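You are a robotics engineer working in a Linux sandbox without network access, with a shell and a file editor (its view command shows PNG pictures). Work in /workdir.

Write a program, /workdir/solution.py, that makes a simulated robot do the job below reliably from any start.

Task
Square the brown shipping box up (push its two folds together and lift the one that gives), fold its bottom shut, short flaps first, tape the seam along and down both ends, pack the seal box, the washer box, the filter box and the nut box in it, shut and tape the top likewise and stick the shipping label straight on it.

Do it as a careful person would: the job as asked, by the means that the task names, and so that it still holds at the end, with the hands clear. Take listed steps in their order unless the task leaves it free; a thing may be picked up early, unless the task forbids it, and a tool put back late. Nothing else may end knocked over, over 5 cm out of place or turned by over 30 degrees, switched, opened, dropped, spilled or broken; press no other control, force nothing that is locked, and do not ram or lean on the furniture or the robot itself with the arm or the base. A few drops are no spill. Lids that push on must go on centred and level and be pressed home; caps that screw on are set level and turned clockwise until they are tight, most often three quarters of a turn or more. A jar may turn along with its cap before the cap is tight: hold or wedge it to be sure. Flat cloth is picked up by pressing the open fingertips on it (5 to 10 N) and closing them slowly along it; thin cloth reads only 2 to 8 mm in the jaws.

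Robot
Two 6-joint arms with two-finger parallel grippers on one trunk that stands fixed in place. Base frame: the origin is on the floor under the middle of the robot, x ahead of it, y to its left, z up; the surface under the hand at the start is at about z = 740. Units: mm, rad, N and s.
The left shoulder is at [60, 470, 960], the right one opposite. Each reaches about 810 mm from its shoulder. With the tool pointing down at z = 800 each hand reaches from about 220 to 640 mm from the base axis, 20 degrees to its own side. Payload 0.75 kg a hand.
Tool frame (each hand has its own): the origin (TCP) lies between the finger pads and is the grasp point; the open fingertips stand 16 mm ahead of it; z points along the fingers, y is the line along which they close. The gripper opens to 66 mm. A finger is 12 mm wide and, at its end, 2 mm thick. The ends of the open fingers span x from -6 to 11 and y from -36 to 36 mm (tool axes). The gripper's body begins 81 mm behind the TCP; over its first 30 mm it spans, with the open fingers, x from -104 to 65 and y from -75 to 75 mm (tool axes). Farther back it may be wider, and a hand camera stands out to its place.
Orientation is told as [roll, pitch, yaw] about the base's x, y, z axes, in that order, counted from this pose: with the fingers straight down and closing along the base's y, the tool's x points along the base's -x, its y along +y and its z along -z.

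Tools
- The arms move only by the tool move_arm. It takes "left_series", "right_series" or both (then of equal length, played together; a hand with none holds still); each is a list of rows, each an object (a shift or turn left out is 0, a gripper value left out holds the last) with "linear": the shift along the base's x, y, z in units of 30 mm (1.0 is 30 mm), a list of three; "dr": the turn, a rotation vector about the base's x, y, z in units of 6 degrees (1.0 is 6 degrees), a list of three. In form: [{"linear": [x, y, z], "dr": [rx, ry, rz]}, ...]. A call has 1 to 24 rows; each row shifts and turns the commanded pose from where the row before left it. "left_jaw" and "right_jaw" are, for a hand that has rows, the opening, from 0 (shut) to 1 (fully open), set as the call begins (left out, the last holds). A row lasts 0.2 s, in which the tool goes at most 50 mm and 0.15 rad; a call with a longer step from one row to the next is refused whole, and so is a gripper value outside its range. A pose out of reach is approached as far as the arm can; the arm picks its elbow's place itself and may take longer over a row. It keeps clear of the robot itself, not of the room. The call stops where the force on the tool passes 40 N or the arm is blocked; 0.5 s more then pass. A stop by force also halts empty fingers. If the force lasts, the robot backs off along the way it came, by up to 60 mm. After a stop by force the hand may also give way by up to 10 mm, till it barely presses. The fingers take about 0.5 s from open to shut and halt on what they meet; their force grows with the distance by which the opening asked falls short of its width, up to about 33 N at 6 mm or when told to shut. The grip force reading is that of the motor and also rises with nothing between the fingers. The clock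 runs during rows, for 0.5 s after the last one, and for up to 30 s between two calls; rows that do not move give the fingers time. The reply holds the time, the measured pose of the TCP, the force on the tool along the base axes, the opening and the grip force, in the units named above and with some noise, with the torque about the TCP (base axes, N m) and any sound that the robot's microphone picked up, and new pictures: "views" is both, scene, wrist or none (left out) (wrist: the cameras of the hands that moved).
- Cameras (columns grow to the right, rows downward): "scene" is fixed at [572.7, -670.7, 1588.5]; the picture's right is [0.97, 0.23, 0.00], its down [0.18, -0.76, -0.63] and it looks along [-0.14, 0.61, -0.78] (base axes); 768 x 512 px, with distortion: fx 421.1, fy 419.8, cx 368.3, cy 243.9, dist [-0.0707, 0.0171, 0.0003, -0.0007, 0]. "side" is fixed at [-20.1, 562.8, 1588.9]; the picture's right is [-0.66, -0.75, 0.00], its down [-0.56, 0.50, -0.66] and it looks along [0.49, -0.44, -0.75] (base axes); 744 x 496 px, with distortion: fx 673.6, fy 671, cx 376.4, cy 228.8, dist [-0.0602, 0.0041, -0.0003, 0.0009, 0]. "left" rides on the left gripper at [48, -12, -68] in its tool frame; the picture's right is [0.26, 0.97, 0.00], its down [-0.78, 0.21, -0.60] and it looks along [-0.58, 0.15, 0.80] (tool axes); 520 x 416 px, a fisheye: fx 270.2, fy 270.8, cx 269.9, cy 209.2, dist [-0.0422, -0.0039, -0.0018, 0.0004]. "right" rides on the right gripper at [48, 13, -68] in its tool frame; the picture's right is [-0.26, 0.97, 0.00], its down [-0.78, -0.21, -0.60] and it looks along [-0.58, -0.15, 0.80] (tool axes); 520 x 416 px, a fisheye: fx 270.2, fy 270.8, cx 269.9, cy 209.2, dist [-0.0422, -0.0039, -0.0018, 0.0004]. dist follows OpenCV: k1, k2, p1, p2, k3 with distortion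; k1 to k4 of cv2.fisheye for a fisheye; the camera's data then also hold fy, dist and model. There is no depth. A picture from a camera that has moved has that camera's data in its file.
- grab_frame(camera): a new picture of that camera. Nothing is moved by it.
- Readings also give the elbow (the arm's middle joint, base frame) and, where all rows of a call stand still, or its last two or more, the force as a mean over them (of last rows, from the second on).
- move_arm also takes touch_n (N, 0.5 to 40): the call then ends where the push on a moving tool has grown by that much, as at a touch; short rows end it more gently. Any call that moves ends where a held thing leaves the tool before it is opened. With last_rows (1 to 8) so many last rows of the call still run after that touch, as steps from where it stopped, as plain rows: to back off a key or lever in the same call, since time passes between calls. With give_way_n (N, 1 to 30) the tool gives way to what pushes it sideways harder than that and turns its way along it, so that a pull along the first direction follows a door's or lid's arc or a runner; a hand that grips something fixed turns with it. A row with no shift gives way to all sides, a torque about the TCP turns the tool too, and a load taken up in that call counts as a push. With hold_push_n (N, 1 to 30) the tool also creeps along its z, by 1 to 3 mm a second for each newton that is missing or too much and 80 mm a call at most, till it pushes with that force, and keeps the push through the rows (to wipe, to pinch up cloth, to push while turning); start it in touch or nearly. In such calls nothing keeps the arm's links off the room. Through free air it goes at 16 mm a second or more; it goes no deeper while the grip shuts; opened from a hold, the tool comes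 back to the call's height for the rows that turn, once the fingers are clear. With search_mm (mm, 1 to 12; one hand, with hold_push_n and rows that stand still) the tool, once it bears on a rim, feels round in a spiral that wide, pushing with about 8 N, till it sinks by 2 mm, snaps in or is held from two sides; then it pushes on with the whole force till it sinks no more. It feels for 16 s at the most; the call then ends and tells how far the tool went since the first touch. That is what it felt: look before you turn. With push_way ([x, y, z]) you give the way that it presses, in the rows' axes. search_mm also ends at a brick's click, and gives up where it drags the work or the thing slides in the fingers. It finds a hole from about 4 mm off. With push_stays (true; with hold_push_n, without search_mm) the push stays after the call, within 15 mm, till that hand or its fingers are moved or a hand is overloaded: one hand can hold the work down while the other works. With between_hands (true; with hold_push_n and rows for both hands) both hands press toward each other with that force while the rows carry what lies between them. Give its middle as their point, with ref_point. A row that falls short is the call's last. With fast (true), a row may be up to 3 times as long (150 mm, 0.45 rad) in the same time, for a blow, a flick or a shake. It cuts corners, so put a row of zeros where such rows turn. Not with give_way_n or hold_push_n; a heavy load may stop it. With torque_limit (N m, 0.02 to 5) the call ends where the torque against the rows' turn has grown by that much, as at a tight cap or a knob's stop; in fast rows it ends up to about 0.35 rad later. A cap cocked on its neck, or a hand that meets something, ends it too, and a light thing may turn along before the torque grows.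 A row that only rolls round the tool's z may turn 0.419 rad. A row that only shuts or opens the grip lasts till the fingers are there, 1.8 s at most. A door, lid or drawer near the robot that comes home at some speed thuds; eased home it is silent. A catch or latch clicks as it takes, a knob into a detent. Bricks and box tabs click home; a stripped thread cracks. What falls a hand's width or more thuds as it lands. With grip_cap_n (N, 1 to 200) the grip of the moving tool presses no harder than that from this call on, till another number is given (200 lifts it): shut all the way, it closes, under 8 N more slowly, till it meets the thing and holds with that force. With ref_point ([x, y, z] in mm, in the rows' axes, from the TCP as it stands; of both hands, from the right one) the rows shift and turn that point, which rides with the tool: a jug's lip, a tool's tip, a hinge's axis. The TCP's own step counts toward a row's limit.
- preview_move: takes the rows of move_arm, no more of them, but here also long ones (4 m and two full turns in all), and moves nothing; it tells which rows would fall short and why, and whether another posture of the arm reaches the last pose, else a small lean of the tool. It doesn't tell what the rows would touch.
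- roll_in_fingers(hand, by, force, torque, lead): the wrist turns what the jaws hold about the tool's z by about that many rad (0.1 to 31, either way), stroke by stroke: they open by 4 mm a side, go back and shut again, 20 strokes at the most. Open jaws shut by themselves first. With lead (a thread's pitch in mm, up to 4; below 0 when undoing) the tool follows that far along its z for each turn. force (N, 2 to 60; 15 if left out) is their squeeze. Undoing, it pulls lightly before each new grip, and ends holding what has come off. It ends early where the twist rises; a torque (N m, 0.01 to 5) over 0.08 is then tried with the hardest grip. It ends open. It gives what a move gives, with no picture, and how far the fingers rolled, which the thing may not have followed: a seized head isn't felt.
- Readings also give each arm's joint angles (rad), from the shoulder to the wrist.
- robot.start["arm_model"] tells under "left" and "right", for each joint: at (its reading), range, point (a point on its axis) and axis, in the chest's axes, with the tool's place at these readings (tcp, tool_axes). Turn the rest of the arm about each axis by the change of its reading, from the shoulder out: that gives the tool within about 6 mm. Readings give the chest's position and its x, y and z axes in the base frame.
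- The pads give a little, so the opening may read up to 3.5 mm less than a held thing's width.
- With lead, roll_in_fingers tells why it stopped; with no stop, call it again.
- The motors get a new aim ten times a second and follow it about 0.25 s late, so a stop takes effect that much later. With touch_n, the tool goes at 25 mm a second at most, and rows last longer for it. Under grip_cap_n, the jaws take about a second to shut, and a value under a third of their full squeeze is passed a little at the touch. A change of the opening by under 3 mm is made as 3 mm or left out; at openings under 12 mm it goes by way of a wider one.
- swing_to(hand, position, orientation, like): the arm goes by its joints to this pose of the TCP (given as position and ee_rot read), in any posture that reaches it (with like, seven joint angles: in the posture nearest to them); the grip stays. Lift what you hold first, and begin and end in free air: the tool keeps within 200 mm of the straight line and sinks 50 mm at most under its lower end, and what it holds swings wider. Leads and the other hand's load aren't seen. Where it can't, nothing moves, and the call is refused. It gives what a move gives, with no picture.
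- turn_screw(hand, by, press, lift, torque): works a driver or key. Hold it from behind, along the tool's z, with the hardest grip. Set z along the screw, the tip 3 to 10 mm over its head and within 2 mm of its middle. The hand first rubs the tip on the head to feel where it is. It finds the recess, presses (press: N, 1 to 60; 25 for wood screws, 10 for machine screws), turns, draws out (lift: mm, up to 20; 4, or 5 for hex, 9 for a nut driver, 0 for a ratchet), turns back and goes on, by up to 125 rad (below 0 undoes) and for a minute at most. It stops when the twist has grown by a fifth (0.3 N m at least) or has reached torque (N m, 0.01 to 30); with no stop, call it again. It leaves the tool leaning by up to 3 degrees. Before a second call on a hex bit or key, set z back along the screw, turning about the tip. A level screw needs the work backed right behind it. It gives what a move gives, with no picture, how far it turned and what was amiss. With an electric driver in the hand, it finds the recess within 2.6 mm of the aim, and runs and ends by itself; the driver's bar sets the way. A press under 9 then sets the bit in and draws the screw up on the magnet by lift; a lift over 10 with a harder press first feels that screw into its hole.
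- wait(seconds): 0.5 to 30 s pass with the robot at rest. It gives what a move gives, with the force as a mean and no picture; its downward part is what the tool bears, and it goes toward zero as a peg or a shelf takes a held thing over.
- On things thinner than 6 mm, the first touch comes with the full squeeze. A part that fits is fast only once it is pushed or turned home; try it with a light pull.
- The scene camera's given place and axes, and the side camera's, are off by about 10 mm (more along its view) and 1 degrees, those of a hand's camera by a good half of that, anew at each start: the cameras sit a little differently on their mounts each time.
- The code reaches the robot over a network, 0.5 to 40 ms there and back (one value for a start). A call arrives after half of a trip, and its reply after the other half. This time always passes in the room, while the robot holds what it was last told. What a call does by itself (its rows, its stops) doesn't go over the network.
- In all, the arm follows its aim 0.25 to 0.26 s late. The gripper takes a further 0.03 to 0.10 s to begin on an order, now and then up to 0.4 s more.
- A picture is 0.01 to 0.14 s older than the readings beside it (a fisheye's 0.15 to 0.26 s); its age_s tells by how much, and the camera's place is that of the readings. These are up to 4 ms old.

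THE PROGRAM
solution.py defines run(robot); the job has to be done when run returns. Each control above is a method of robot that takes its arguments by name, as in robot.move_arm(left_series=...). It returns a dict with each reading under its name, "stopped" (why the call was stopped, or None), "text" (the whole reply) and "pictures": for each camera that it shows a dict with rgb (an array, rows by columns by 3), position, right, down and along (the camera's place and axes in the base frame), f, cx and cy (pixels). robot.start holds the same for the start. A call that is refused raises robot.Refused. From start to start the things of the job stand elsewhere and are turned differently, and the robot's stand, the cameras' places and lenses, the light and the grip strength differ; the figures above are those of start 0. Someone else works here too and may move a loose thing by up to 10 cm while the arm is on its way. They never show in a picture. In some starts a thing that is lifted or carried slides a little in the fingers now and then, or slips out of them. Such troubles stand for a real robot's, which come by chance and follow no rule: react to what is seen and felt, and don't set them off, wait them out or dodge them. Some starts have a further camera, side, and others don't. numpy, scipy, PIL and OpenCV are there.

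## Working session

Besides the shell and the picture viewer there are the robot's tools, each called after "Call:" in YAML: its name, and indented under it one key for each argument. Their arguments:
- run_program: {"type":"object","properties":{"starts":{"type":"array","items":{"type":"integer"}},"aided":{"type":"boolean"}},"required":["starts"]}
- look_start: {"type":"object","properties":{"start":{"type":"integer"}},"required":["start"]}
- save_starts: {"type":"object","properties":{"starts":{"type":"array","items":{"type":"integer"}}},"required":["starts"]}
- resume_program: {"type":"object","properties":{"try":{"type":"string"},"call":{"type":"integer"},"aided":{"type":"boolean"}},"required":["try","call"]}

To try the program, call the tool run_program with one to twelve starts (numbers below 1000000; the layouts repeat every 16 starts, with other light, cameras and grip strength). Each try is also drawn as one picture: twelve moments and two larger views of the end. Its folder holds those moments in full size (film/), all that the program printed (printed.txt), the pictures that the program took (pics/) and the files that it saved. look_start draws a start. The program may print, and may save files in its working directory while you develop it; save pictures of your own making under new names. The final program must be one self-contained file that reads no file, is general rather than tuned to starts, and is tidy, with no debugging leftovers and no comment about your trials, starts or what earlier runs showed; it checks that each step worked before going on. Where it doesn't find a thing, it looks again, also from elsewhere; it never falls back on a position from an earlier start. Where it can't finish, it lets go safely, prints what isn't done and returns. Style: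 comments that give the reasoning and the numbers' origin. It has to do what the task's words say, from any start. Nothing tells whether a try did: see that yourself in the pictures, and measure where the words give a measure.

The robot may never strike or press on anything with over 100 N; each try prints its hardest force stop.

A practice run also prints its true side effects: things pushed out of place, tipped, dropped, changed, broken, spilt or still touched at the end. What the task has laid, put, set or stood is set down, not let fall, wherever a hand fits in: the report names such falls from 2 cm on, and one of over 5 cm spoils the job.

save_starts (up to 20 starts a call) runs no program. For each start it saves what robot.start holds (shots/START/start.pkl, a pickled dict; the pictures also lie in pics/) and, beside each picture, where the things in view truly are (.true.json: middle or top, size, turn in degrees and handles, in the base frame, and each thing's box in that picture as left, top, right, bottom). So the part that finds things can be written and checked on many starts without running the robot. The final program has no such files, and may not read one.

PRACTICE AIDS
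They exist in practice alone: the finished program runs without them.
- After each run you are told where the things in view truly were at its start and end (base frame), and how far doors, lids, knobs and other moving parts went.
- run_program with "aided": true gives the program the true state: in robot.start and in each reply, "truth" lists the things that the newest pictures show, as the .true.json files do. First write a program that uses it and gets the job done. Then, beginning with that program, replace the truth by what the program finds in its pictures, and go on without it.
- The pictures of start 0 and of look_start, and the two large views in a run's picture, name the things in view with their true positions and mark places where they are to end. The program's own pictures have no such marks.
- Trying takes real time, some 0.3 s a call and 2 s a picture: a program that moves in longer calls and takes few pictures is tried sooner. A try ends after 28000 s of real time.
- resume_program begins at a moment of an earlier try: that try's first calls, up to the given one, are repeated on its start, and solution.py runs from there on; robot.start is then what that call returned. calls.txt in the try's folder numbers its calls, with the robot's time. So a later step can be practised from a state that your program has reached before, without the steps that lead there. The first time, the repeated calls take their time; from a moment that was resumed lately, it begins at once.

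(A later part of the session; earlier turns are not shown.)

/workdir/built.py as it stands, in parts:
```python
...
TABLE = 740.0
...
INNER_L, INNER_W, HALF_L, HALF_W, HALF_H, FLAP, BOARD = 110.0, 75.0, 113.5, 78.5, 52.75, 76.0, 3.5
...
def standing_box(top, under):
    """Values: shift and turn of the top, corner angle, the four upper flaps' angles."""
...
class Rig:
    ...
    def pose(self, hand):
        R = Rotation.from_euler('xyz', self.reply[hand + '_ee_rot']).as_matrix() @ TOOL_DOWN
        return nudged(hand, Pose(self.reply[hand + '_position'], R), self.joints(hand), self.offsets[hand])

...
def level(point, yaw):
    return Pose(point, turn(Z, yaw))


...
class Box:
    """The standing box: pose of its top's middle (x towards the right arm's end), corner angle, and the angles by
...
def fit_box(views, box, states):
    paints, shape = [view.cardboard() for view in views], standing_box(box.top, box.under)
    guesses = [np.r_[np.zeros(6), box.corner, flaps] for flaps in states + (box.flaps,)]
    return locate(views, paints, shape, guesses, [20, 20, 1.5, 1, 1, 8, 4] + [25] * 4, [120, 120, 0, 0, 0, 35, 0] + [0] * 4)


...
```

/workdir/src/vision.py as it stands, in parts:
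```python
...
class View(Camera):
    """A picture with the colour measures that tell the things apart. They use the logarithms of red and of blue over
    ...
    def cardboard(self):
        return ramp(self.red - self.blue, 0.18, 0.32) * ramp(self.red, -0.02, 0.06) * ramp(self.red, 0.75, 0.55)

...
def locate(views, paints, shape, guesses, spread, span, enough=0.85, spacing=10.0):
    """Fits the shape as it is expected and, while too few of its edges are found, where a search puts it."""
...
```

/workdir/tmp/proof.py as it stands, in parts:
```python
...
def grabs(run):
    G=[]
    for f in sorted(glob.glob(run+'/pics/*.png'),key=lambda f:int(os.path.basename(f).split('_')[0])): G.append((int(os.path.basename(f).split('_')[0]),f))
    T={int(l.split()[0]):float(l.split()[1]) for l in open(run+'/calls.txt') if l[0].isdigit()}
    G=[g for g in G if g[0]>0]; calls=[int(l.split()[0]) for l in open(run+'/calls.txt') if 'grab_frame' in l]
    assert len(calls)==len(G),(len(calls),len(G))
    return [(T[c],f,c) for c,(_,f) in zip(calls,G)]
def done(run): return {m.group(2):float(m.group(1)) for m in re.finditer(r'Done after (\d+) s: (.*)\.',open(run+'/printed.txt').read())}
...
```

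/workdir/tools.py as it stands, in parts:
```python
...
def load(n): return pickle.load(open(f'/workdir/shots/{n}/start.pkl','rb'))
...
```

```bash
cd /workdir && ls runs/106_start208 runs/102_start192; for r in runs/106_start* runs/102_start*; do echo $r; grep -h -B2 -A3 -E "^=== tape[12]" $r/*.txt | grep -E "see#|held" | cut -c1-170; done | head -130
```

```text
runs/102_start192:
calls.txt
ck_square_box.pk
ck_survey.pk
film
film.png
log.txt
looks
pics
printed.txt
solution.py

runs/106_start208:
calls.txt
ck_end.pk
ck_fold1.pk
ck_fold2.pk
ck_pack.pk
ck_square_box.pk
ck_stand_up.pk
ck_stick_label.pk
ck_survey.pk
ck_tape1.pk
ck_tape2.pk
ck_turn_over.pk
film
film.png
log.txt
looks
pics
printed.txt
solution.py
runs/106_start208
  see#20 the box q0.87 n195 [2 10 -0 0 -0 0 92 88 88 49 51] | [331 -90 866] y-35.0 t90 c88 bb=51 fb=50 lb=90 rb=90
held l e[2 -8 28] F[-0 1 23] r e[6 6 3] F[-3 -2 -2] [330 -90 866] y-35.0 t90 c88 bb=90 fb=90 lb=90 rb=90 ft=2
  see#21 the box q0.88 n153 [1 1 -0 1 0 -0 93 81 84 91 87] | [330 -90 866] y-35.0 t90 c88 bb=90 fb=90 lb=90 rb=90 ft=2
  see#57 the box q0.92 n195 [1 -1 0 0 -0 2 88 91 92 47 51] | [334 -113 792] y150.0 t90 c88 fb=90 bt=50 ft=48 lt=92 rt=88
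held l e[2 -8 27] F[0 -0 22] r e[2 2 4] F[1 1 -1] [334 -113 792] y150.0 t90 c88 bb=90 fb=90 lb=90 bt=90 ft=90 lt=92 rt=90
  see#58 the box q0.94 n143 [-0 1 0 0 -0 -0 89 84 91 86 86] | [334 -113 792] y150.0 t90 c88 bb=90 fb=90 lb=90 bt=90 ft=90 lt=92 rt=90
runs/106_start210
  see#24 the box q0.90 n194 [1 10 0 0 -0 0 92 88 88 48 52] | [343 -100 866] y-34.0 t90 c88 bb=51 fb=50 lb=89 rb=90
held l e[7 -3 28] F[-1 -1 22] r e[4 4 3] F[-3 -2 -1] [342 -97 866] y-35.0 t90 c88 bb=90 fb=90 lb=90 rb=90
  see#25 the box q0.94 n161 [-1 3 0 0 -0 -1 92 90 84 92 87] | [342 -97 866] y-35.0 t90 c88 bb=90 fb=90 lb=90 rb=90
  see#59 the box q0.92 n194 [-0 0 -0 0 -0 2 88 96 90 48 51] | [345 -117 792] y150.0 t90 c88 bb=90 fb=90 bt=51 ft=50 lt=91 rt=89
held l e[5 -7 27] F[-2 -0 21] r e[0 2 3] F[1 2 -2] [345 -117 792] y150.0 t90 c88 bb=90 fb=90 lb=90 bt=90 ft=90 lt=91 rt=90
  see#60 the box q0.92 n141 [-0 1 0 0 -0 -0 88 85 82 92 86] | [345 -117 792] y150.0 t90 c88 bb=90 fb=90 lb=90 bt=90 ft=90 lt=91 rt=90
runs/106_start211
  see#24 the box q0.93 n218 [0 8 0 0 0 0 91 89 90 49 52] | [345 -98 866] y-31.0 t90 c88 bb=51 fb=50 lb=89 rb=91 bt=2
held l e[1 -7 28] F[1 -3 22] r e[5 2 4] F[-4 -2 -3] [345 -99 866] y-31.0 t90 c88 bb=90 fb=90 lb=90 rb=91 ft=2
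  see#25 the box q0.94 n153 [1 -1 -0 0 0 0 92 87 85 92 86] | [345 -99 866] y-31.0 t90 c88 bb=90 fb=90 lb=90 rb=91 ft=2
  see#59 the box q0.92 n179 [-2 7 -0 0 -0 1 88 90 90 48 51] | [351 -110 792] y150.0 t90 c88 bb=90 fb=90 bt=51 ft=50 lt=92 rt=88
held l e[4 -11 27] F[-3 4 22] r e[7 2 7] F[2 1 -2] [351 -110 792] y150.0 t90 c88 bb=90 fb=90 lb=90 bt=90 ft=90 lt=92 rt=90
  see#60 the box q0.93 n139 [1 0 -0 0 0 0 88 84 90 88 86] | [351 -110 792] y150.0 t90 c88 bb=90 fb=90 lb=90 bt=90 ft=90 lt=92 rt=90
runs/106_start212
  see#18 the box q0.89 n218 [1 4 0 0 0 0 92 90 87 49 52] | [329 -106 866] y-32.0 t90 c88 bb=52 fb=51 lb=89 rb=90
held l e[5 -7 29] F[0 -3 22] r e[3 4 3] F[-4 -2 -2] [328 -106 866] y-32.0 t90 c88 bb=90 fb=90 lb=90 rb=90 ft=2
  see#19 the box q0.89 n149 [0 -1 0 0 0 -0 92 89 84 87 80] | [328 -106 866] y-32.0 t90 c88 bb=90 fb=90 lb=90 rb=90 ft=2
  see#53 the box q0.91 n185 [2 2 -0 -0 -0 2 88 88 88 47 53] | [338 -118 792] y150.0 t90 c88 rb=90 bt=50 ft=49 lt=92 rt=88
held l e[2 -9 28] F[-1 3 21] r e[3 -0 6] F[1 1 -1] [338 -118 792] y150.0 t90 c88 bb=90 fb=90 rb=90 bt=90 ft=90 lt=92 rt=90
  see#54 the box q0.92 n152 [1 -1 0 0 -0 0 89 84 82 88 86] | [338 -118 792] y150.0 t90 c88 bb=90 fb=90 rb=90 bt=90 ft=90 lt=92 rt=90
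runs/106_start214
  see#19 the box q0.88 n210 [2 10 0 -0 0 0 92 89 89 49 52] | [338 -84 866] y-32.0 t90 c89 bb=52 fb=51 lb=90 rb=90
held l e[2 -8 28] F[-2 -1 24] r e[5 3 3] F[-4 -3 -4] [337 -86 866] y-32.0 t90 c88 bb=90 fb=90 lb=90 rb=90 ft=2
  see#20 the box q0.90 n148 [1 -2 0 1 0 0 91 82 84 83 86] | [336 -87 866] y-32.0 t90 c88 bb=90 fb=90 lb=90 rb=90 ft=2
  see#54 the box q0.88 n168 [2 3 0 -0 0 2 89 90 90 48 50] | [332 -92 792] y148.0 t90 c88 rb=90 bt=50 ft=50 lt=92 rt=88
held l e[6 -6 26] F[-1 2 24] r e[4 3 6] F[0 1 -1] [332 -92 792] y148.0 t90 c88 bb=90 fb=90 rb=90 bt=90 ft=90 lt=92 rt=90
  see#55 the box q0.87 n128 [1 0 -0 0 0 -0 89 83 82 83 84] | [332 -92 792] y148.0 t90 c88 bb=90 fb=90 rb=90 bt=90 ft=90 lt=92 rt=90
runs/106_start215
  see#19 the box q0.88 n214 [4 9 0 0 0 0 92 89 89 49 51] | [326 -86 866] y-33.0 t90 c88 bb=52 fb=51 lb=90 rb=90
held l e[2 -8 29] F[-3 2 25] r e[5 4 4] F[-2 -1 -3] [325 -87 866] y-33.0 t90 c88 bb=90 fb=90 lb=90 rb=90 ft=3
  see#20 the box q0.92 n152 [2 -1 -0 0 0 0 93 81 85 87 86] | [325 -87 866] y-33.0 t90 c88 bb=90 fb=90 lb=90 rb=90 ft=3
  see#54 the box q0.88 n178 [-1 3 0 -0 -0 3 88 98 90 48 54] | [336 -103 792] y152.0 t90 c88 rb=90 bt=51 ft=50 lt=92 rt=88
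held l e[6 -7 28] F[-3 3 25] r e[2 3 5] F[0 1 -2] [336 -103 792] y152.0 t90 c88 bb=90 fb=90 rb=90 bt=90 ft=90 lt=92 rt=90
  see#55 the box q0.86 n137 [1 0 -0 0 0 0 88 84 87 86 86] | [336 -103 792] y152.0 t90 c88 bb=90 fb=90 rb=90 bt=90 ft=90 lt=92 rt=90
runs/106_start216
  see#19 the box q0.94 n203 [1 8 0 0 -1 1 92 88 89 48 52] | [370 -100 866] y-33.0 t90 c88 bb=51 fb=50 lb=89 rb=90
held l e[2 -8 29] F[-0 -0 22] r e[3 4 2] F[-4 -1 -2] [369 -101 866] y-33.0 t90 c88 bb=90 fb=90 lb=90 rb=90
  see#20 the box q0.95 n168 [-1 -1 0 0 -0 0 92 82 85 82 82] | [369 -101 866] y-33.0 t90 c88 bb=90 fb=90 lb=90 rb=90
  see#54 the box q0.91 n162 [1 2 0 0 -0 1 88 89 89 48 51] | [373 -118 792] y149.0 t90 c88 bb=90 fb=90 bt=51 ft=50 lt=91 rt=88
held l e[2 -8 28] F[-1 1 23] r e[3 3 6] F[1 2 -2] [373 -118 792] y149.0 t90 c88 bb=90 fb=90 lb=90 bt=90 ft=90 lt=91 rt=90
  see#55 the box q0.94 n146 [0 1 0 0 -0 0 89 84 82 88 80] | [373 -118 792] y149.0 t90 c88 bb=90 fb=90 lb=90 bt=90 ft=90 lt=91 rt=90
runs/106_start219
  see#30 the box q0.90 n228 [-0 2 -0 -0 -0 0 93 89 88 49 51] | [340 -101 866] y-33.0 t90 c87 bb=51 fb=51 lb=90 rb=90
held l e[3 -5 28] F[-1 -2 24] r e[4 -0 -0] F[-3 -2 -3] [339 -102 866] y-34.0 t90 c88 bb=90 fb=90 lb=90 rb=90 ft=2
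  see#31 the box q0.97 n157 [1 -1 -0 1 0 -0 93 81 85 81 82] | [339 -102 866] y-34.0 t90 c88 bb=90 fb=90 lb=90 rb=90 ft=2
  see#65 the box q0.91 n194 [5 2 -0 0 -0 1 88 87 97 48 51] | [354 -119 792] y149.0 t90 c88 rb=90 bt=51 ft=50 lt=92 rt=88
held l e[3 -8 28] F[-0 2 23] r e[3 2 7] F[0 1 -1] [354 -119 792] y149.0 t90 c88 bb=90 fb=90 rb=90 bt=90 ft=90 lt=92 rt=90
  see#66 the box q0.92 n134 [1 1 -0 0 -0 -0 89 83 92 87 79] | [354 -119 792] y149.0 t90 c88 bb=90 fb=90 rb=90 bt=90 ft=90 lt=92 rt=90
runs/106_start220
  see#20 the box q0.92 n210 [3 11 0 0 -0 -0 92 89 88 49 52] | [344 -104 866] y-31.0 t90 c87 bb=52 fb=50 lb=90 rb=90 bt=2
held l e[4 -6 30] F[-1 -2 24] r e[5 6 5] F[-3 -2 -4] [343 -106 866] y-31.0 t90 c87 bb=90 fb=90 lb=90 rb=90 ft=2
  see#21 the box q0.91 n147 [1 -1 -0 1 -0 -0 93 87 86 80 86] | [343 -106 866] y-31.0 t90 c87 bb=90 fb=90 lb=90 rb=90 ft=2
  see#54 the box q0.93 n159 [-2 1 0 -0 -0 3 89 88 90 45 52] | [336 -107 792] y150.0 t90 c89 rb=90 bt=51 ft=47 lt=92 rt=88
held l e[5 -7 28] F[-1 -1 22] r e[1 2 4] F[0 2 -1] [336 -107 792] y150.0 t90 c89 bb=90 fb=90 rb=90 bt=90 ft=90 lt=92 rt=90
  see#55 the box q0.91 n139 [0 1 -0 0 0 0 89 90 89 85 84] | [336 -107 792] y150.0 t90 c89 bb=90 fb=90 rb=90 bt=90 ft=90 lt=92 rt=90
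runs/106_start221
  see#18 the box q0.89 n193 [4 9 0 0 -0 0 92 88 89 49 51] | [345 -94 866] y-34.0 t90 c88 bb=51 fb=50 lb=89 rb=90
held l e[2 -6 28] F[-0 -2 20] r e[4 4 1] F[-4 -1 -2] [345 -94 866] y-34.0 t90 c88 bb=90 fb=90 lb=90 rb=90 ft=2
  see#19 the box q0.94 n167 [1 -0 0 1 0 -0 93 81 85 87 89] | [345 -95 866] y-34.0 t90 c88 bb=90 fb=90 lb=90 rb=90 ft=2
  see#58 the box q0.95 n185 [1 2 -0 0 -0 3 88 89 91 47 51] | [347 -115 792] y150.0 t90 c88 bb=90 fb=90 bt=51 ft=49 lt=92 rt=88
held l e[4 -9 28] F[-1 2 20] r e[0 3 5] F[-1 0 -2] [347 -115 792] y150.0 t90 c88 bb=90 fb=90 lb=90 bt=90 ft=90 lt=92 rt=90
  see#59 the box q0.94 n146 [1 -0 0 0 -0 0 89 84 82 88 86] | [347 -115 792] y150.0 t90 c88 bb=90 fb=90 lb=90 bt=90 ft=90 lt=92 rt=90
runs/106_start222
  see#18 the box q0.88 n226 [2 13 0 -0 -0 -0 92 89 88 49 52] | [333 -105 866] y-34.0 t90 c88 bb=52 fb=50 lb=89 rb=90
held l e[2 -7 29] F[-1 -1 25] r e[1 4 1] F[-2 -1 -2] [331 -108 866] y-34.0 t90 c88 bb=90 fb=90 lb=90 rb=90 ft=4
  see#19 the box q0.87 n134 [1 -5 0 0 0 0 93 91 84 87 81] | [331 -108 866] y-34.0 t90 c88 bb=90 fb=90 lb=90 rb=90 ft=4
  see#53 the box q0.90 n190 [-0 4 0 -0 -0 2 88 88 90 49 51] | [340 -118 792] y149.0 t90 c88 bb=90 bt=51 ft=50 lt=92 rt=88
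held l e[3 -9 29] F[0 1 21] r e[1 4 6] F[0 2 -1] [340 -117 792] y149.0 t90 c88 bb=90 fb=90 lb=90 bt=90 ft=90 lt=92 rt=90
  see#54 the box q0.89 n139 [1 -0 0 0 0 -0 89 89 82 87 86] | [340 -117 792] y149.0 t90 c88 bb=90 fb=90 lb=90 bt=90 ft=90 lt=92 rt=90
runs/106_start223
  see#19 the box q0.92 n218 [1 4 -0 0 -0 0 92 88 89 49 51] | [341 -111 866] y-34.0 t90 c88 bb=51 fb=51 lb=89 rb=90
held l e[3 -6 29] F[-1 -0 23] r e[3 3 1] F[-3 -2 -2] [340 -112 866] y-34.0 t90 c88 bb=90 fb=90 lb=90 rb=90 ft=2
  see#20 the box q0.90 n147 [0 -1 0 1 -0 -0 92 90 85 87 86] | [340 -112 866] y-34.0 t90 c88 bb=90 fb=90 lb=90 rb=90 ft=2
  see#67 the box q0.94 n203 [-0 5 -0 0 -0 2 88 89 90 48 51] | [348 -116 792] y149.0 t90 c88 bb=90 fb=90 bt=51 ft=50 lt=92 rt=88
held l e[2 -9 28] F[0 1 20] r e[4 3 7] F[0 2 -2] [348 -116 792] y149.0 t90 c88 bb=90 fb=90 lb=90 bt=90 ft=90 lt=92 rt=90
  see#68 the box q0.94 n140 [0 1 -0 0 -0 -0 88 84 89 88 87] | [348 -116 792] y149.0 t90 c88 bb=90 fb=90 lb=90 bt=90 ft=90 lt=92 rt=90
runs/102_start192
runs/102_start194
  see#18 the box q0.91 n196 [1 9 0 0 -0 0 92 89 89 48 51] | [342 -101 866] y-34.0 t90 c88 bb=52 fb=50 lb=90 rb=90
held l e[6 -6 29] F[0 -1 23] r e[5 6 6] F[-3 -2 -3] [341 -102 866] y-34.0 t90 c88 bb=90 fb=90 lb=90 rb=90
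  see#19 the box q0.94 n164 [-0 0 0 0 -0 -0 92 82 84 92 86] | [341 -102 866] y-34.0 t90 c88 bb=90 fb=90 lb=90 rb=90
  see#57 the box q0.94 n193 [-1 1 -0 0 -0 0 90 87 85 45 51] | [338 -110 792] y147.0 t90 c90 fb=90 rb=90 bt=51 ft=46 lt=87 rt=87
held l e[5 -9 28] F[-1 2 19] r e[4 2 7] F[0 1 -1] [338 -110 792] y147.0 t90 c90 bb=90 fb=90 rb=90 bt=90 ft=90 lt=90 rt=90
  see#58 the box q0.90 n142 [0 1 0 0 -0 -0 90 83 82 92 86] | [338 -110 792] y147.0 t90 c90 bb=90 fb=90 rb=90 bt=90 ft=90 lt=90 rt=90
runs/102_start196
  see#19 the box q0.89 n195 [3 16 0 0 0 0 92 89 89 48 51] | [336 -97 866] y-35.0 t90 c88 bb=51 fb=50 lb=90 rb=90
held l e[3 -7 29] F[-1 -2 24] r e[5 5 5] F[-2 -1 -2] [335 -99 866] y-35.0 t90 c88 bb=90 fb=90 lb=90 rb=90 ft=3
  see#20 the box q0.89 n140 [1 -3 -0 1 0 0 92 81 85 83 84] | [334 -99 866] y-35.0 t90 c88 bb=90 fb=90 lb=90 rb=90 ft=3
  see#54 the box q0.93 n195 [-4 3 -0 -0 0 3 88 88 91 48 50] | [327 -112 792] y150.0 t90 c88 bb=90 bt=51 ft=50 lt=92 rt=88
held l e[4 -7 27] F[-1 0 24] r e[4 2 6] F[0 1 -3] [327 -112 792] y150.0 t90 c88 bb=90 fb=90 lb=90 bt=90 ft=90 lt=92 rt=90
  see#55 the box q0.90 n140 [1 -0 0 0 0 -0 88 84 86 88 86] | [327 -112 792] y150.0 t90 c88 bb=90 fb=90 lb=90 bt=90 ft=90 lt=92 rt=90
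runs/102_start198
  see#20 the box q0.85 n194 [3 14 0 0 0 1 93 89 89 49 51] | [334 -85 866] y-34.0 t90 c88 bb=52 fb=51 lb=89 rb=90
held l e[4 -7 28] F[-1 -1 24] r e[6 5 4] F[-3 -3 -3] [333 -86 866] y-34.0 t90 c88 bb=90 fb=90 lb=90 rb=90 ft=2
  see#21 the box q0.93 n152 [0 -2 -0 1 0 -0 93 81 85 87 84] | [333 -86 866] y-34.0 t90 c87 bb=90 fb=90 lb=90 rb=90 ft=2
  see#65 the box q0.90 n187 [-1 1 0 0 -0 3 88 89 90 48 51] | [328 -98 792] y149.0 t90 c88 bb=90 rb=90 bt=51 ft=50 lt=92 rt=88
held l e[4 -7 26] F[-2 4 22] r e[4 -0 4] F[1 2 -2] [328 -98 792] y149.0 t90 c88 bb=90 fb=90 rb=90 bt=90 ft=90 lt=92 rt=90
  see#66 the box q0.93 n139 [1 0 -0 0 -0 -0 88 88 91 86 87] | [328 -98 792] y149.0 t90 c88 bb=90 fb=90 rb=90 bt=90 ft=90 lt=92 rt=90
runs/102_start199
  see#18 the box q0.83 n215 [2 14 -0 -0 0 1 92 88 89 49 77] | [335 -82 866] y-30.0 t90 c88 bb=51 fb=51 lb=89 rb=90
held l e[2 -8 28] F[-1 -1 24] r e[5 6 6] F[-3 -3 -2] [334 -84 866] y-30.0 t90 c88 bb=90 fb=90 lb=90 rb=90 ft=3
  see#19 the box q0.91 n154 [2 -1 0 0 0 0 93 80 85 92 86] | [334 -83 866] y-30.0 t90 c87 bb=90 fb=90 lb=90 rb=90 ft=3
  see#55 the box q0.90 n151 [1 1 0 0 0 3 88 97 91 47 53] | [332 -109 792] y152.0 t90 c88 bb=90 fb=90 bt=51 ft=49 lt=92 rt=88
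held l e[3 -8 27] F[-4 8 23] r e[1 1 5] F[2 3 -1] [332 -109 792] y152.0 t90 c88 bb=90 fb=90 lb=90 bt=90 ft=90 lt=92 rt=90
  see#56 the box q0.93 n144 [1 0 -0 0 0 0 89 84 87 87 86] | [332 -109 792] y152.0 t90 c88 bb=90 fb=90 lb=90 bt=90 ft=90 lt=92 rt=90
runs/102_start200
  see#24 the box q0.90 n194 [3 13 0 0 -1 0 92 87 89 49 52] | [380 -95 866] y-32.0 t90 c88 bb=52 fb=51 lb=89 rb=90
held l e[5 -5 30] F[-2 -3 25] r e[3 0 3] F[-4 -3 -4] [379 -96 866] y-32.0 t90 c88 bb=90 fb=90 lb=90 rb=90
  see#25 the box q0.91 n168 [0 1 0 1 -0 -0 92 82 86 92 86] | [379 -96 866] y-32.0 t90 c88 bb=90 fb=90 lb=90 rb=90
  see#75 the box q0.90 n177 [5 8 0 0 -0 4 88 88 91 46 54] | [392 -112 792] y152.0 t90 c88 bb=90 fb=90 bt=51 ft=48 lt=92 rt=88
held l e[3 -9 30] F[-2 5 20] r e[4 3 5] F[1 2 -1] [392 -112 792] y152.0 t90 c88 bb=90 fb=90 lb=90 bt=90 ft=90 lt=92 rt=90
  see#76 the box q0.93 n148 [0 0 -0 0 -0 -0 88 84 82 92 86] | [392 -112 792] y152.0 t90 c88 bb=90 fb=90 lb=90 bt=90 ft=90 lt=92 rt=90
runs/102_start201
  see#18 the box q0.93 n231 [-1 5 -0 0 -0 0 92 88 88 49 51] | [337 -109 866] y-33.0 t90 c87 bb=52 fb=50 lb=90 rb=90
held l e[4 -7 28] F[-1 2 21] r e[4 3 4] F[-3 -3 -2] [337 -110 866] y-33.0 t90 c87 bb=90 fb=90 lb=90 rb=90
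  see#19 the box q0.95 n155 [-0 -1 0 1 -0 -0 92 81 85 87 86] | [337 -110 866] y-33.0 t90 c87 bb=90 fb=90 lb=90 rb=90
  see#59 the box q0.95 n197 [1 2 -0 0 0 2 88 88 91 48 51] | [340 -119 792] y148.0 t90 c88 bb=90 fb=90 bt=51 ft=50 lt=92 rt=88
held l e[5 -9 27] F[0 -3 21] r e[3 2 5] F[0 0 -2] [340 -119 792] y148.0 t90 c88 bb=90 fb=90 lb=90 bt=90 ft=90 lt=92 rt=90
  see#60 the box q0.94 n142 [-1 0 0 0 -0 -0 89 84 81 92 86] | [340 -119 792] y148.0 t90 c88 bb=90 fb=90 lb=90 bt=90 ft=90 lt=92 rt=90
runs/102_start202
  see#19 the box q0.82 n192 [3 13 1 0 -0 1 93 90 90 49 80] | [351 -101 866] y-35.0 t90 c88 bb=52 fb=51 lb=89 rb=90
held l e[3 -7 29] F[-2 -0 25] r e[4 3 3] F[-4 -3 -2] [350 -102 866] y-35.0 t90 c88 bb=90 fb=90 lb=90 rb=90 ft=2
```

```bash
cd /workdir && grep -n "grab_frame" runs/107_start309/calls.txt | awk '{print $1,$2,$3,$4,$5}' | sed -n '70,110p' | cut -c1-100; cat tmp/pk.py; head -c 1500 runs/107_start309/calls.txt
```

```text
446:446 648.8 s grab_frame 
447:447 648.9 s grab_frame 
450:450 652.7 s grab_frame 
456:456 659.8 s grab_frame 
463:463 667.9 s grab_frame 
477:477 687.6 s grab_frame 
478:478 687.7 s grab_frame 
481:481 690.6 s grab_frame 
482:482 690.6 s grab_frame 
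485:485 694.6 s grab_frame 
490:490 700.5 s grab_frame 
499:499 709.8 s grab_frame 
512:512 728.2 s grab_frame 
513:513 728.2 s grab_frame 
516:516 731.1 s grab_frame 
517:517 731.2 s grab_frame 
533:533 752.7 s grab_frame 
534:534 752.7 s grab_frame 
555:555 788.8 s grab_frame 
556:556 788.8 s grab_frame 
583:583 824.7 s grab_frame 
584:584 824.7 s grab_frame 
613:613 857.0 s grab_frame 
614:614 857.0 s grab_frame 
623:623 868.0 s grab_frame 
626:626 871.3 s grab_frame 
631:631 880.4 s grab_frame 
641:641 896.9 s grab_frame 
642:642 896.9 s grab_frame 
660:660 922.0 s grab_frame 
669:669 938.7 s grab_frame 
673:673 942.7 s grab_frame 
674:674 942.7 s grab_frame 
677:677 946.5 s grab_frame 
678:678 946.5 s grab_frame 
689:689 958.8 s grab_frame 
692:692 962.0 s grab_frame 
699:699 972.8 s grab_frame 
709:709 989.2 s grab_frame 
710:710 989.2 s grab_frame 
748:748 1054.2 s grab_frame 
import sys
sys.path.insert(0,'/workdir/tmp')
from proof import *
ims=[]
for a in sys.argv[3:]:
    r,cs=a.split(':'); G={c:f for t,f,c in grabs(glob.glob('/workdir/runs/*'+r)[-1] if '_' not in r else '/workdir/runs/'+r)}
    ims+=[label(cv2.resize(gamma(cv2.imread(G[int(c)])[...,::-1],0.7),None,fx=float(sys.argv[1]),fy=float(sys.argv[1]),interpolation=cv2.INTER_AREA),r[-3:]+':'+c) for c in cs.split(',')]
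save('/workdir/tmp/v.png',montage(ims,int(sys.argv[2])))
1 2.8 s move_arm
2 3.8 s wait
3 3.8 s grab_frame
4 3.9 s grab_frame
5 7.5 s move_arm
6 8.5 s wait
7 8.5 s grab_frame
8 8.6 s grab_frame
9 12.2 s move_arm
10 13.3 s wait
11 13.3 s grab_frame
12 13.3 s grab_frame
13 15.9 s move_arm
14 17.0 s wait
15 17.0 s grab_frame
16 17.0 s grab_frame
17 20.3 s move_arm
18 21.4 s wait
19 21.4 s grab_frame
20 21.4 s grab_frame
21 23.3 s wait
22 23.3 s grab_frame
23 23.3 s grab_frame
24 26.7 s move_arm
25 27.7 s wait
26 27.8 s grab_frame
27 30.0 s move_arm
28 31.0 s wait
29 31.0 s grab_frame
30 31.1 s grab_frame
31 32.7 s move_arm
32 33.6 s move_arm
33 34.4 s move_arm
34 35.1 s move_arm
35 36.0 s move_arm
36 37.6 s move_arm
37 39.1 s move_arm
38 40.5 s move_arm
39 41.6 s move_arm
40 43.2 s move_arm
41 44.3 s wait
42 44.3 s grab_frame
43 44.3 s grab_frame
44 46.8 s move_arm
45 48.1 s move_arm
46 48.8 s move_arm
47 49.9 s wait
48 49.9 s grab_frame
49 51.1 s move_arm
50 52.9 s move_arm
51 54.4 s move_arm
52 55.5 s move_arm
53 56.5 s move_arm
54 57.4 s move_arm
55 58.2 s move_arm
56 59.0 s move_arm
57 59.7 s move_arm
58 61.0 s move_arm
59 62.6 s move_arm
60 63.3 s move_arm
61 64.3 s wait
62 64.4 s grab_frame
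63 65.6 s move_arm
64 67.5 s move_arm
65 68.9 s move_arm
66 70.0 s move_arm
67 70.7 s move_arm
68 71.5 s move_arm
69 72.2 s move_arm
70 73.1 s move_arm
71 74.1 s move_arm
72 74.8 s move_arm
73 76.9 s move_arm
74 79.5 s move_arm
75 81.2 s move_arm
76 83.0 s move_arm
77 93.5 s wait
78 97.2 s move_arm
79 99.0 s move_arm
80 99.7 s move_arm
81 102.
```

```bash
cd /workdir && ./py tmp/pk.py 0.9 4 107_start309:533,534,555,556,583,584,613,614,623,641,673,674
```

```text
(no output)
```

View /workdir/tmp/v.png

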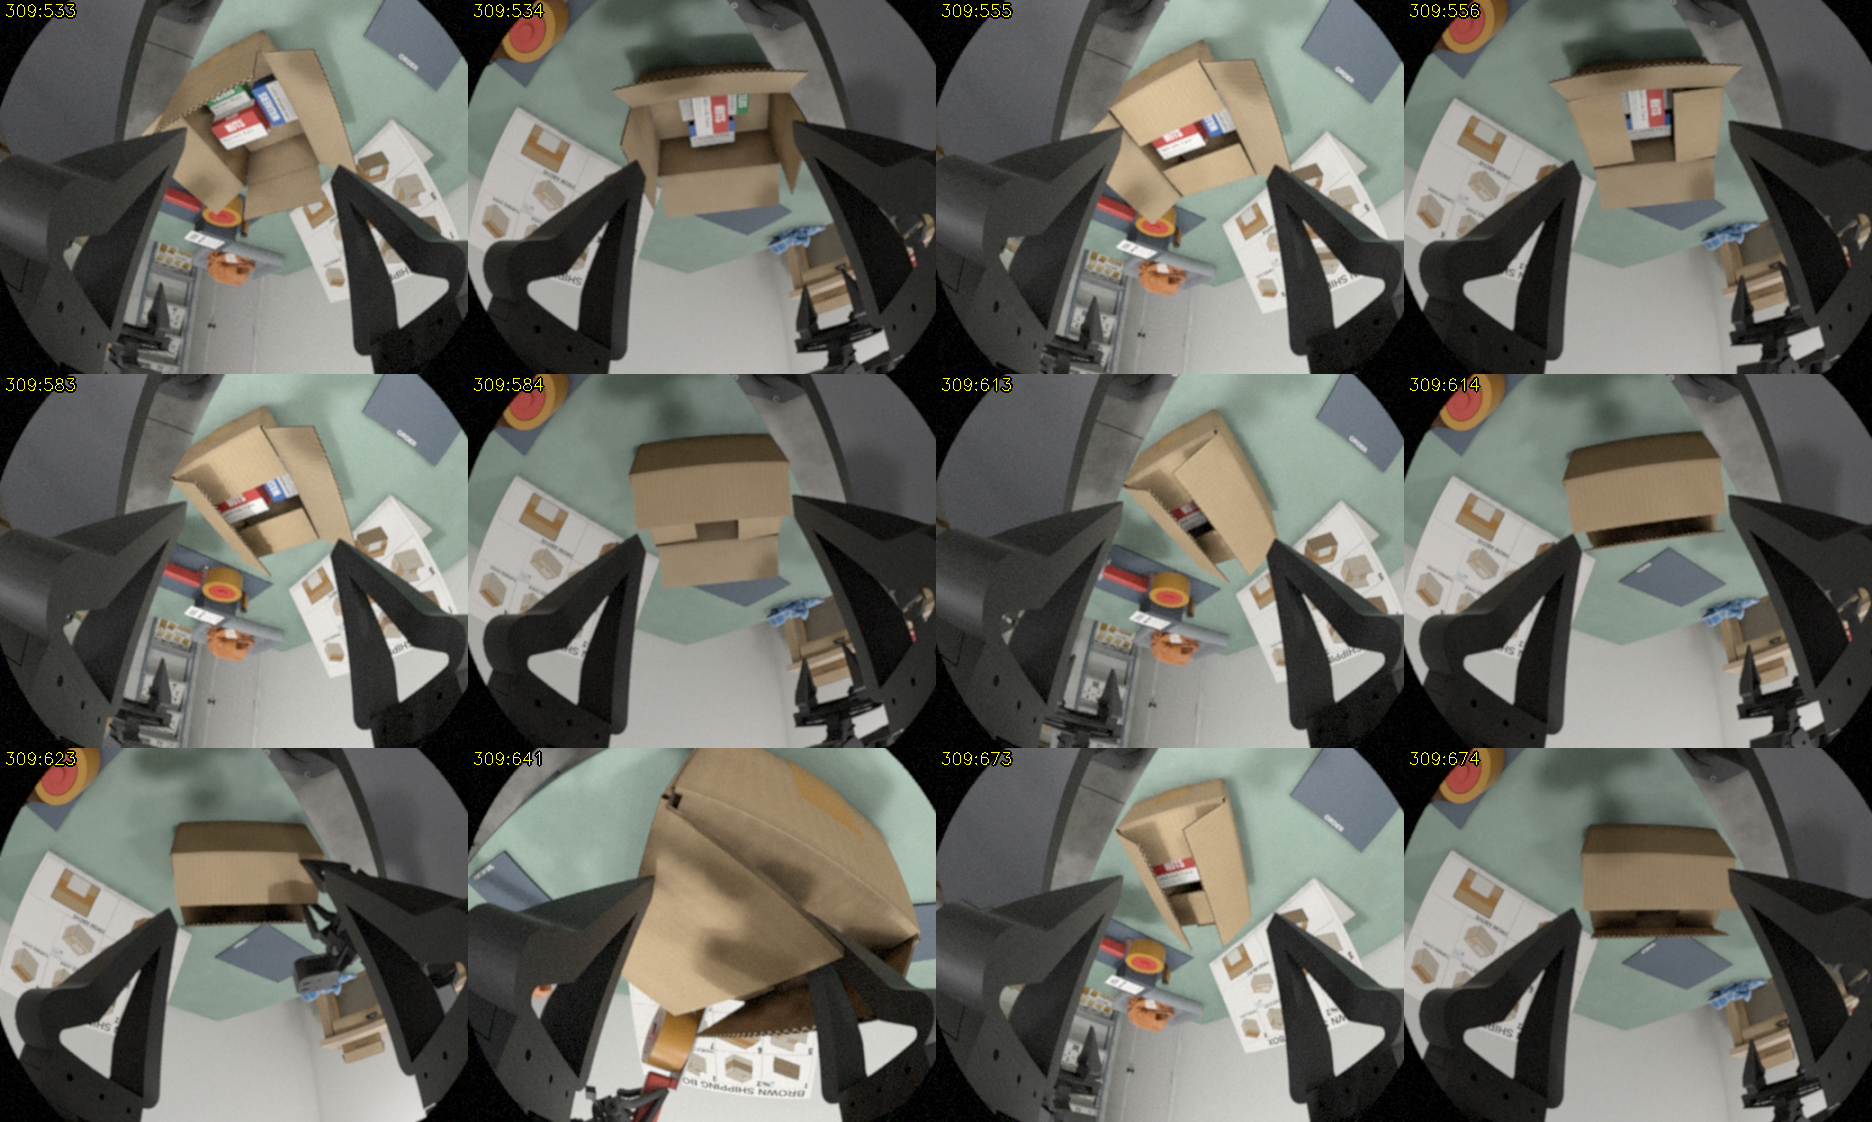

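```bash
cd /workdir && cat > tmp/fl.py <<'E'
import sys
sys.path.insert(0,'/workdir/tmp')
from proof import *
from main import *
def vw(f,slack=(10,3)):
    pic=json.load(open(f[:-4]+'.json')); pic['rgb']=cv2.imread(f)[...,::-1].copy(); return View(pic,slack)
import glob
for run in sorted(glob.glob('/workdir/runs/107_*')):
    G,D=grabs(run),done(run)
    for key,z,under in (('fold the bottom shut',TABLE+127+HALF_H,0),('fold the top shut',TABLE+2*HALF_H,90)):
        g=[(f,c) for t,f,c in G if t<=D[key]+0.6][-2:]
        views=[vw(f) for f,c in g]
        box=Box(level([345,-105,z],-32),90,[90,90,48,50],under)
        fit=fit_box(views,box,([90,90,40,50],))
        print(run[-3:],key[9:12],[c for f,c in g],'q%.2f'%fit.quality,f0(fit.x))
E
./py tmp/fl.py
```

```text
304 bot [201, 202] q0.88 [-17 67 -0 0 -0 -4 92 90 74 48 52]
304 top [575, 576] q0.91 [-18 67 -0 0 -0 2 88 92 89 48 53]
305 bot [275, 276] q0.84 [-11 70 -0 -0 0 0 92 84 94 48 52]
305 top [649, 650] q0.91 [-10 54 -0 -0 0 3 88 95 89 48 51]
306 bot [188, 189] q0.88 [5 80 -0 0 -0 1 92 90 90 49 60]
306 top [561, 562] q0.84 [7 69 -0 0 -0 2 88 109 91 49 72]
307 bot [206, 207] q0.78 [-12 85 0 -0 1 -3 92 89 90 48 80]
307 top [575, 576] q0.80 [-0 76 0 -0 1 1 88 91 91 48 76]
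309 bot [237, 238] q0.88 [3 86 -0 0 -0 -4 92 88 90 48 53]
309 top [613, 614] q0.81 [15 88 -0 0 -0 1 88 89 89 48 79]
310 bot [216, 217] q0.76 [-18 93 0 -0 0 -2 93 85 92 48 71]
310 top [619, 620] q0.86 [-17 76 0 -1 0 0 89 91 88 48 50]
311 bot [206, 207] q0.59 [-5 84 -0 0 -0 -2 93 91 97 48 78]
311 top [585, 586] q0.87 [-18 87 -0 -0 -0 4 89 98 85 47 75]
313 bot [196, 197] q0.86 [-2 66 -0 -0 -1 -0 92 89 89 48 73]
313 top [598, 599] q0.89 [-2 50 -0 -1 -0 2 89 101 90 46 75]
316 bot [201, 202] q0.68 [18 72 0 0 -0 -3 92 88 82 49 52]
316 top [577, 578] q0.89 [1 64 0 0 -0 -2 89 87 89 46 51]
317 bot [199, 200] q0.90 [-0 78 -0 0 0 -3 92 90 88 48 51]
317 top [588, 589] q0.94 [4 67 -0 0 0 1 88 96 84 47 51]
318 bot [184, 185] q0.89 [-11 60 0 -0 0 1 92 89 89 48 52]
318 top [553, 554] q0.89 [-4 68 0 -0 0 4 89 108 90 47 51]
319 bot [256, 257] q0.91 [-5 82 0 0 -0 -2 91 90 89 48 55]
319 top [779, 780] q0.89 [3 72 0 0 -0 2 88 108 84 47 54]
```

```bash
cd /workdir && cat > tmp/fl2.py <<'E'
import sys
sys.path.insert(0,'/workdir/tmp')
from proof import *
from main import *
def vw(f,slack=(10,3)):
    pic=json.load(open(f[:-4]+'.json')); pic['rgb']=cv2.imread(f)[...,::-1].copy(); return View(pic,slack)
run='/workdir/runs/107_start309'
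G={c:f for t,f,c in grabs(run)}
for cs in ((584,),(614,),(623,),(674,),(689,),(583,),(613,),(673,)):
    views=[vw(G[c],(0.5,0.1)) for c in cs]
    box=Box(level([350,-25,TABLE+2*HALF_H],-32),90,[90,90,48,50],90)
    paints, shape = [view.cardboard() for view in views], standing_box(box.top, box.under)
    fit=locate(views,paints,shape,[np.r_[np.zeros(6),88,f] for f in ([90,90,48,50],[90,90,48,0],[90,90,90,90],[90,90,48,90],[90,90,90,48])],[20,20,10,4,4,8,4]+[25]*4,[120, 120, 0, 0, 0, 35, 0] + [0] * 4,enough=0.95)
    print(cs,'q%.2f'%fit.quality,f0(fit.x),f0(views[0].pose.p))
E
./py tmp/fl2.py; ./py tmp/pk.py 1.7 2 107_start309:614,623,641,642
```

```text
(584,) q0.91 [49 20 -2 0 -1 -2 88 87 85 57 -47] [277 -249 1120]
(614,) q0.77 [51 20 -7 -1 -1 1 88 86 84 47 92] [276 -250 1122]
(623,) q0.89 [51 44 -7 -1 0 -7 89 86 84 63 75] [279 -248 1120]
(674,) q0.91 [43 52 -1 1 -1 -10 87 92 86 48 43] [294 -227 1122]
(689,) q0.88 [44 53 -4 1 -1 -10 88 91 90 83 88] [296 -216 1121]
(583,) q0.71 [48 19 -8 2 -0 -2 87 93 92 93 88] [304 186 1123]
(613,) q0.90 [51 21 -7 1 -0 1 89 90 81 91 49] [285 171 1113]
(673,) q0.92 [42 56 -7 0 1 -10 88 102 93 93 40] [307 204 1123]
```

View /workdir/tmp/v.png

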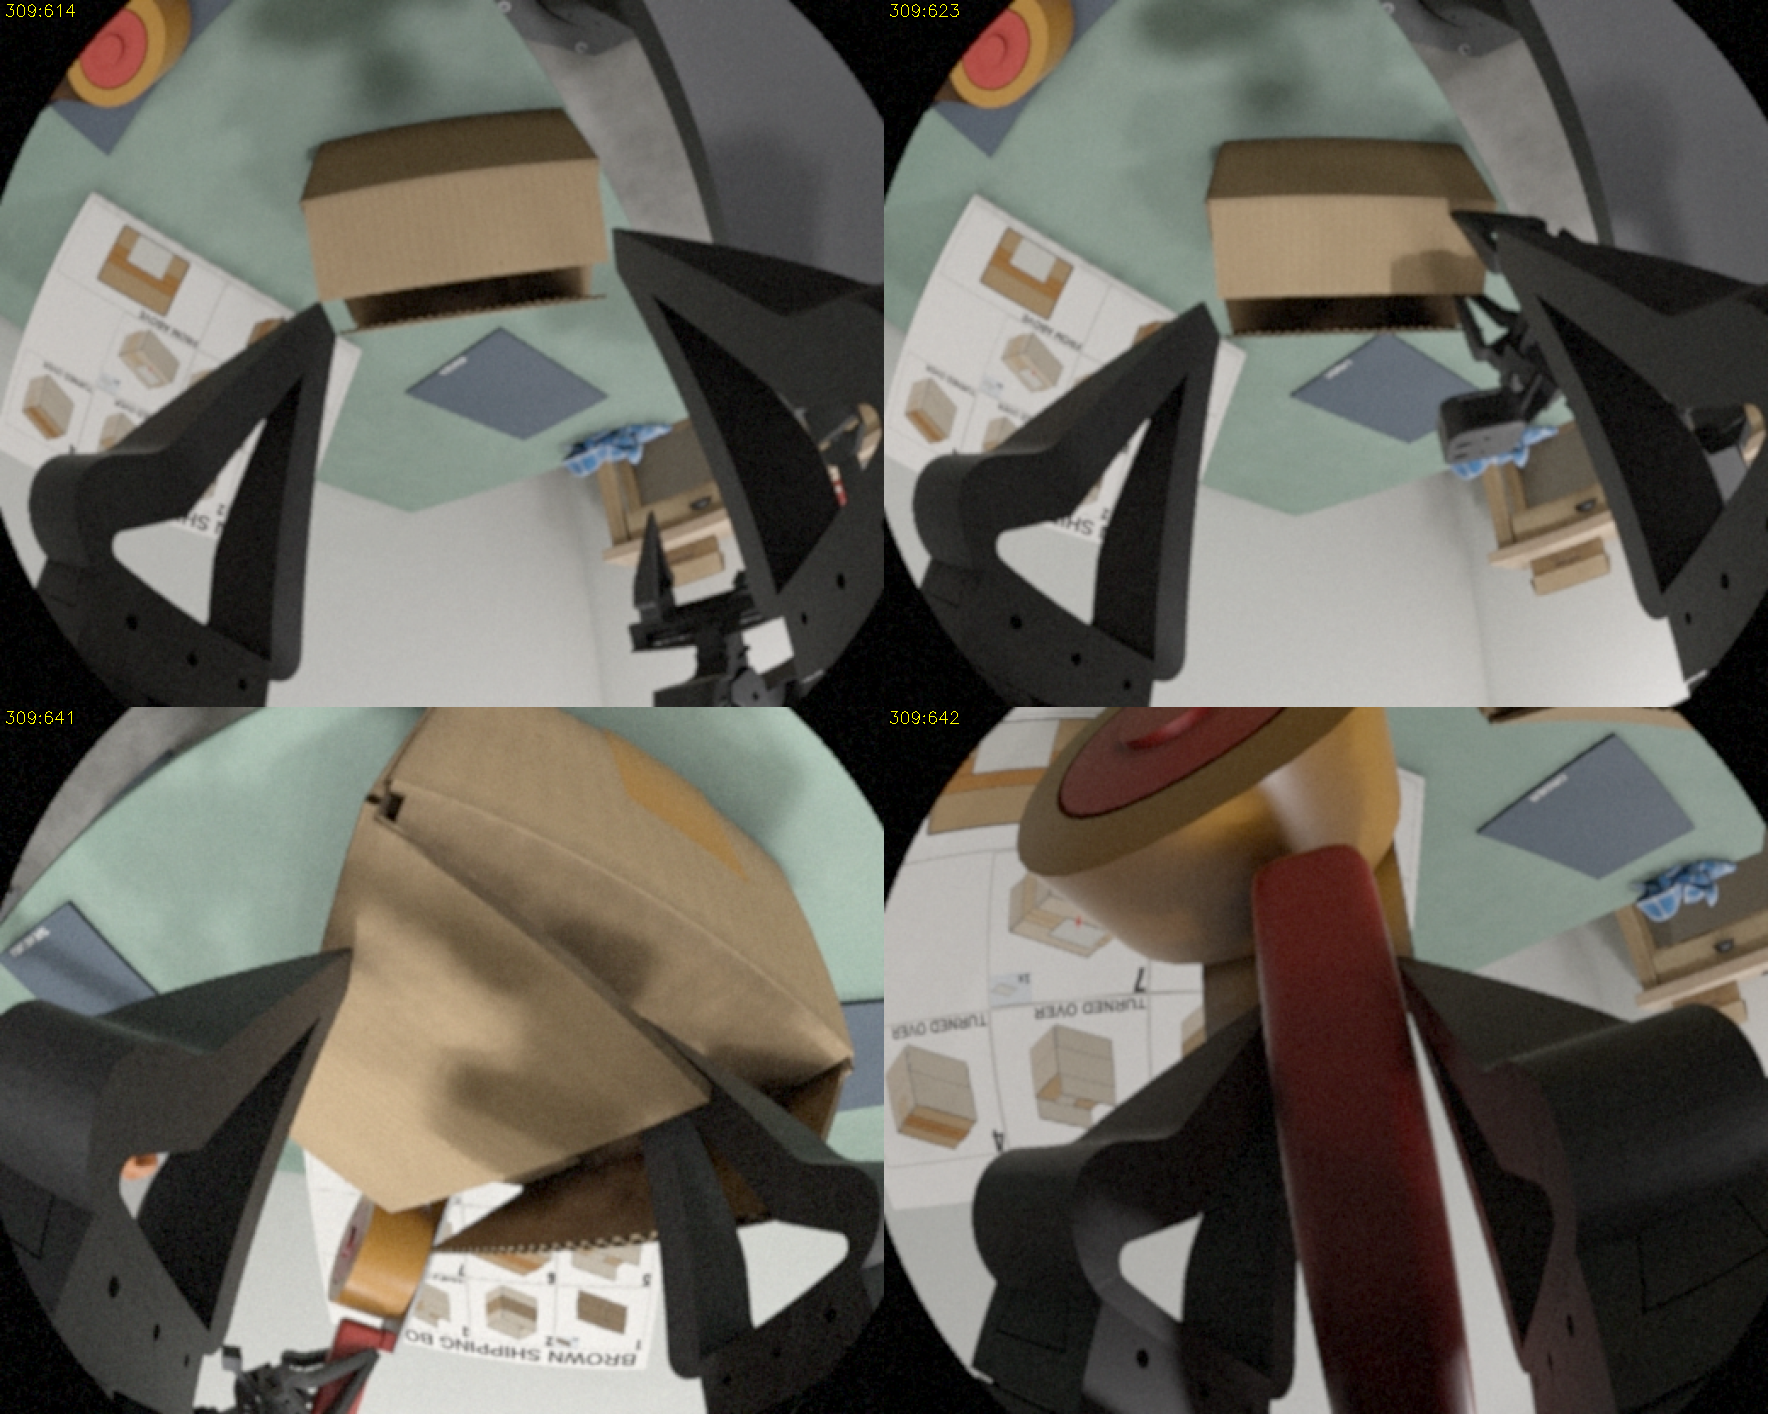

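```bash
cd /workdir && grep "grab_frame" runs/107_start319/calls.txt | awk '$1>255 && $1<470{printf "%s@%s ",$1,$2}'; ./py tmp/pk.py 1.2 3 107_start319:274,284,285,328,420,421
```

```text
256@353.2 257@353.2 267@364.1 270@367.5 275@376.9 284@392.5 285@392.6 328@463.5 339@482.6 342@485.0 345@487.6 348@490.0 355@507.2 358@509.6 363@519.0 375@533.4 383@549.8 387@554.9 388@554.9 391@558.7 392@558.7 403@570.8 406@574.2 411@583.8 420@598.9 421@599.0 457@660.8 467@678.8 Traceback (most recent call last):
  File "/workdir/tmp/pk.py", line 7, in <module>
    ims+=[label(cv2.resize(gamma(cv2.imread(G[int(c)])[...,::-1],0.7),None,fx=float(sys.argv[1]),fy=float(sys.argv[1]),interpolation=cv2.INTER_AREA),r[-3:]+':'+c) for c in cs.split(',')]
                                            ~^^^^^^^^
KeyError: 274
```

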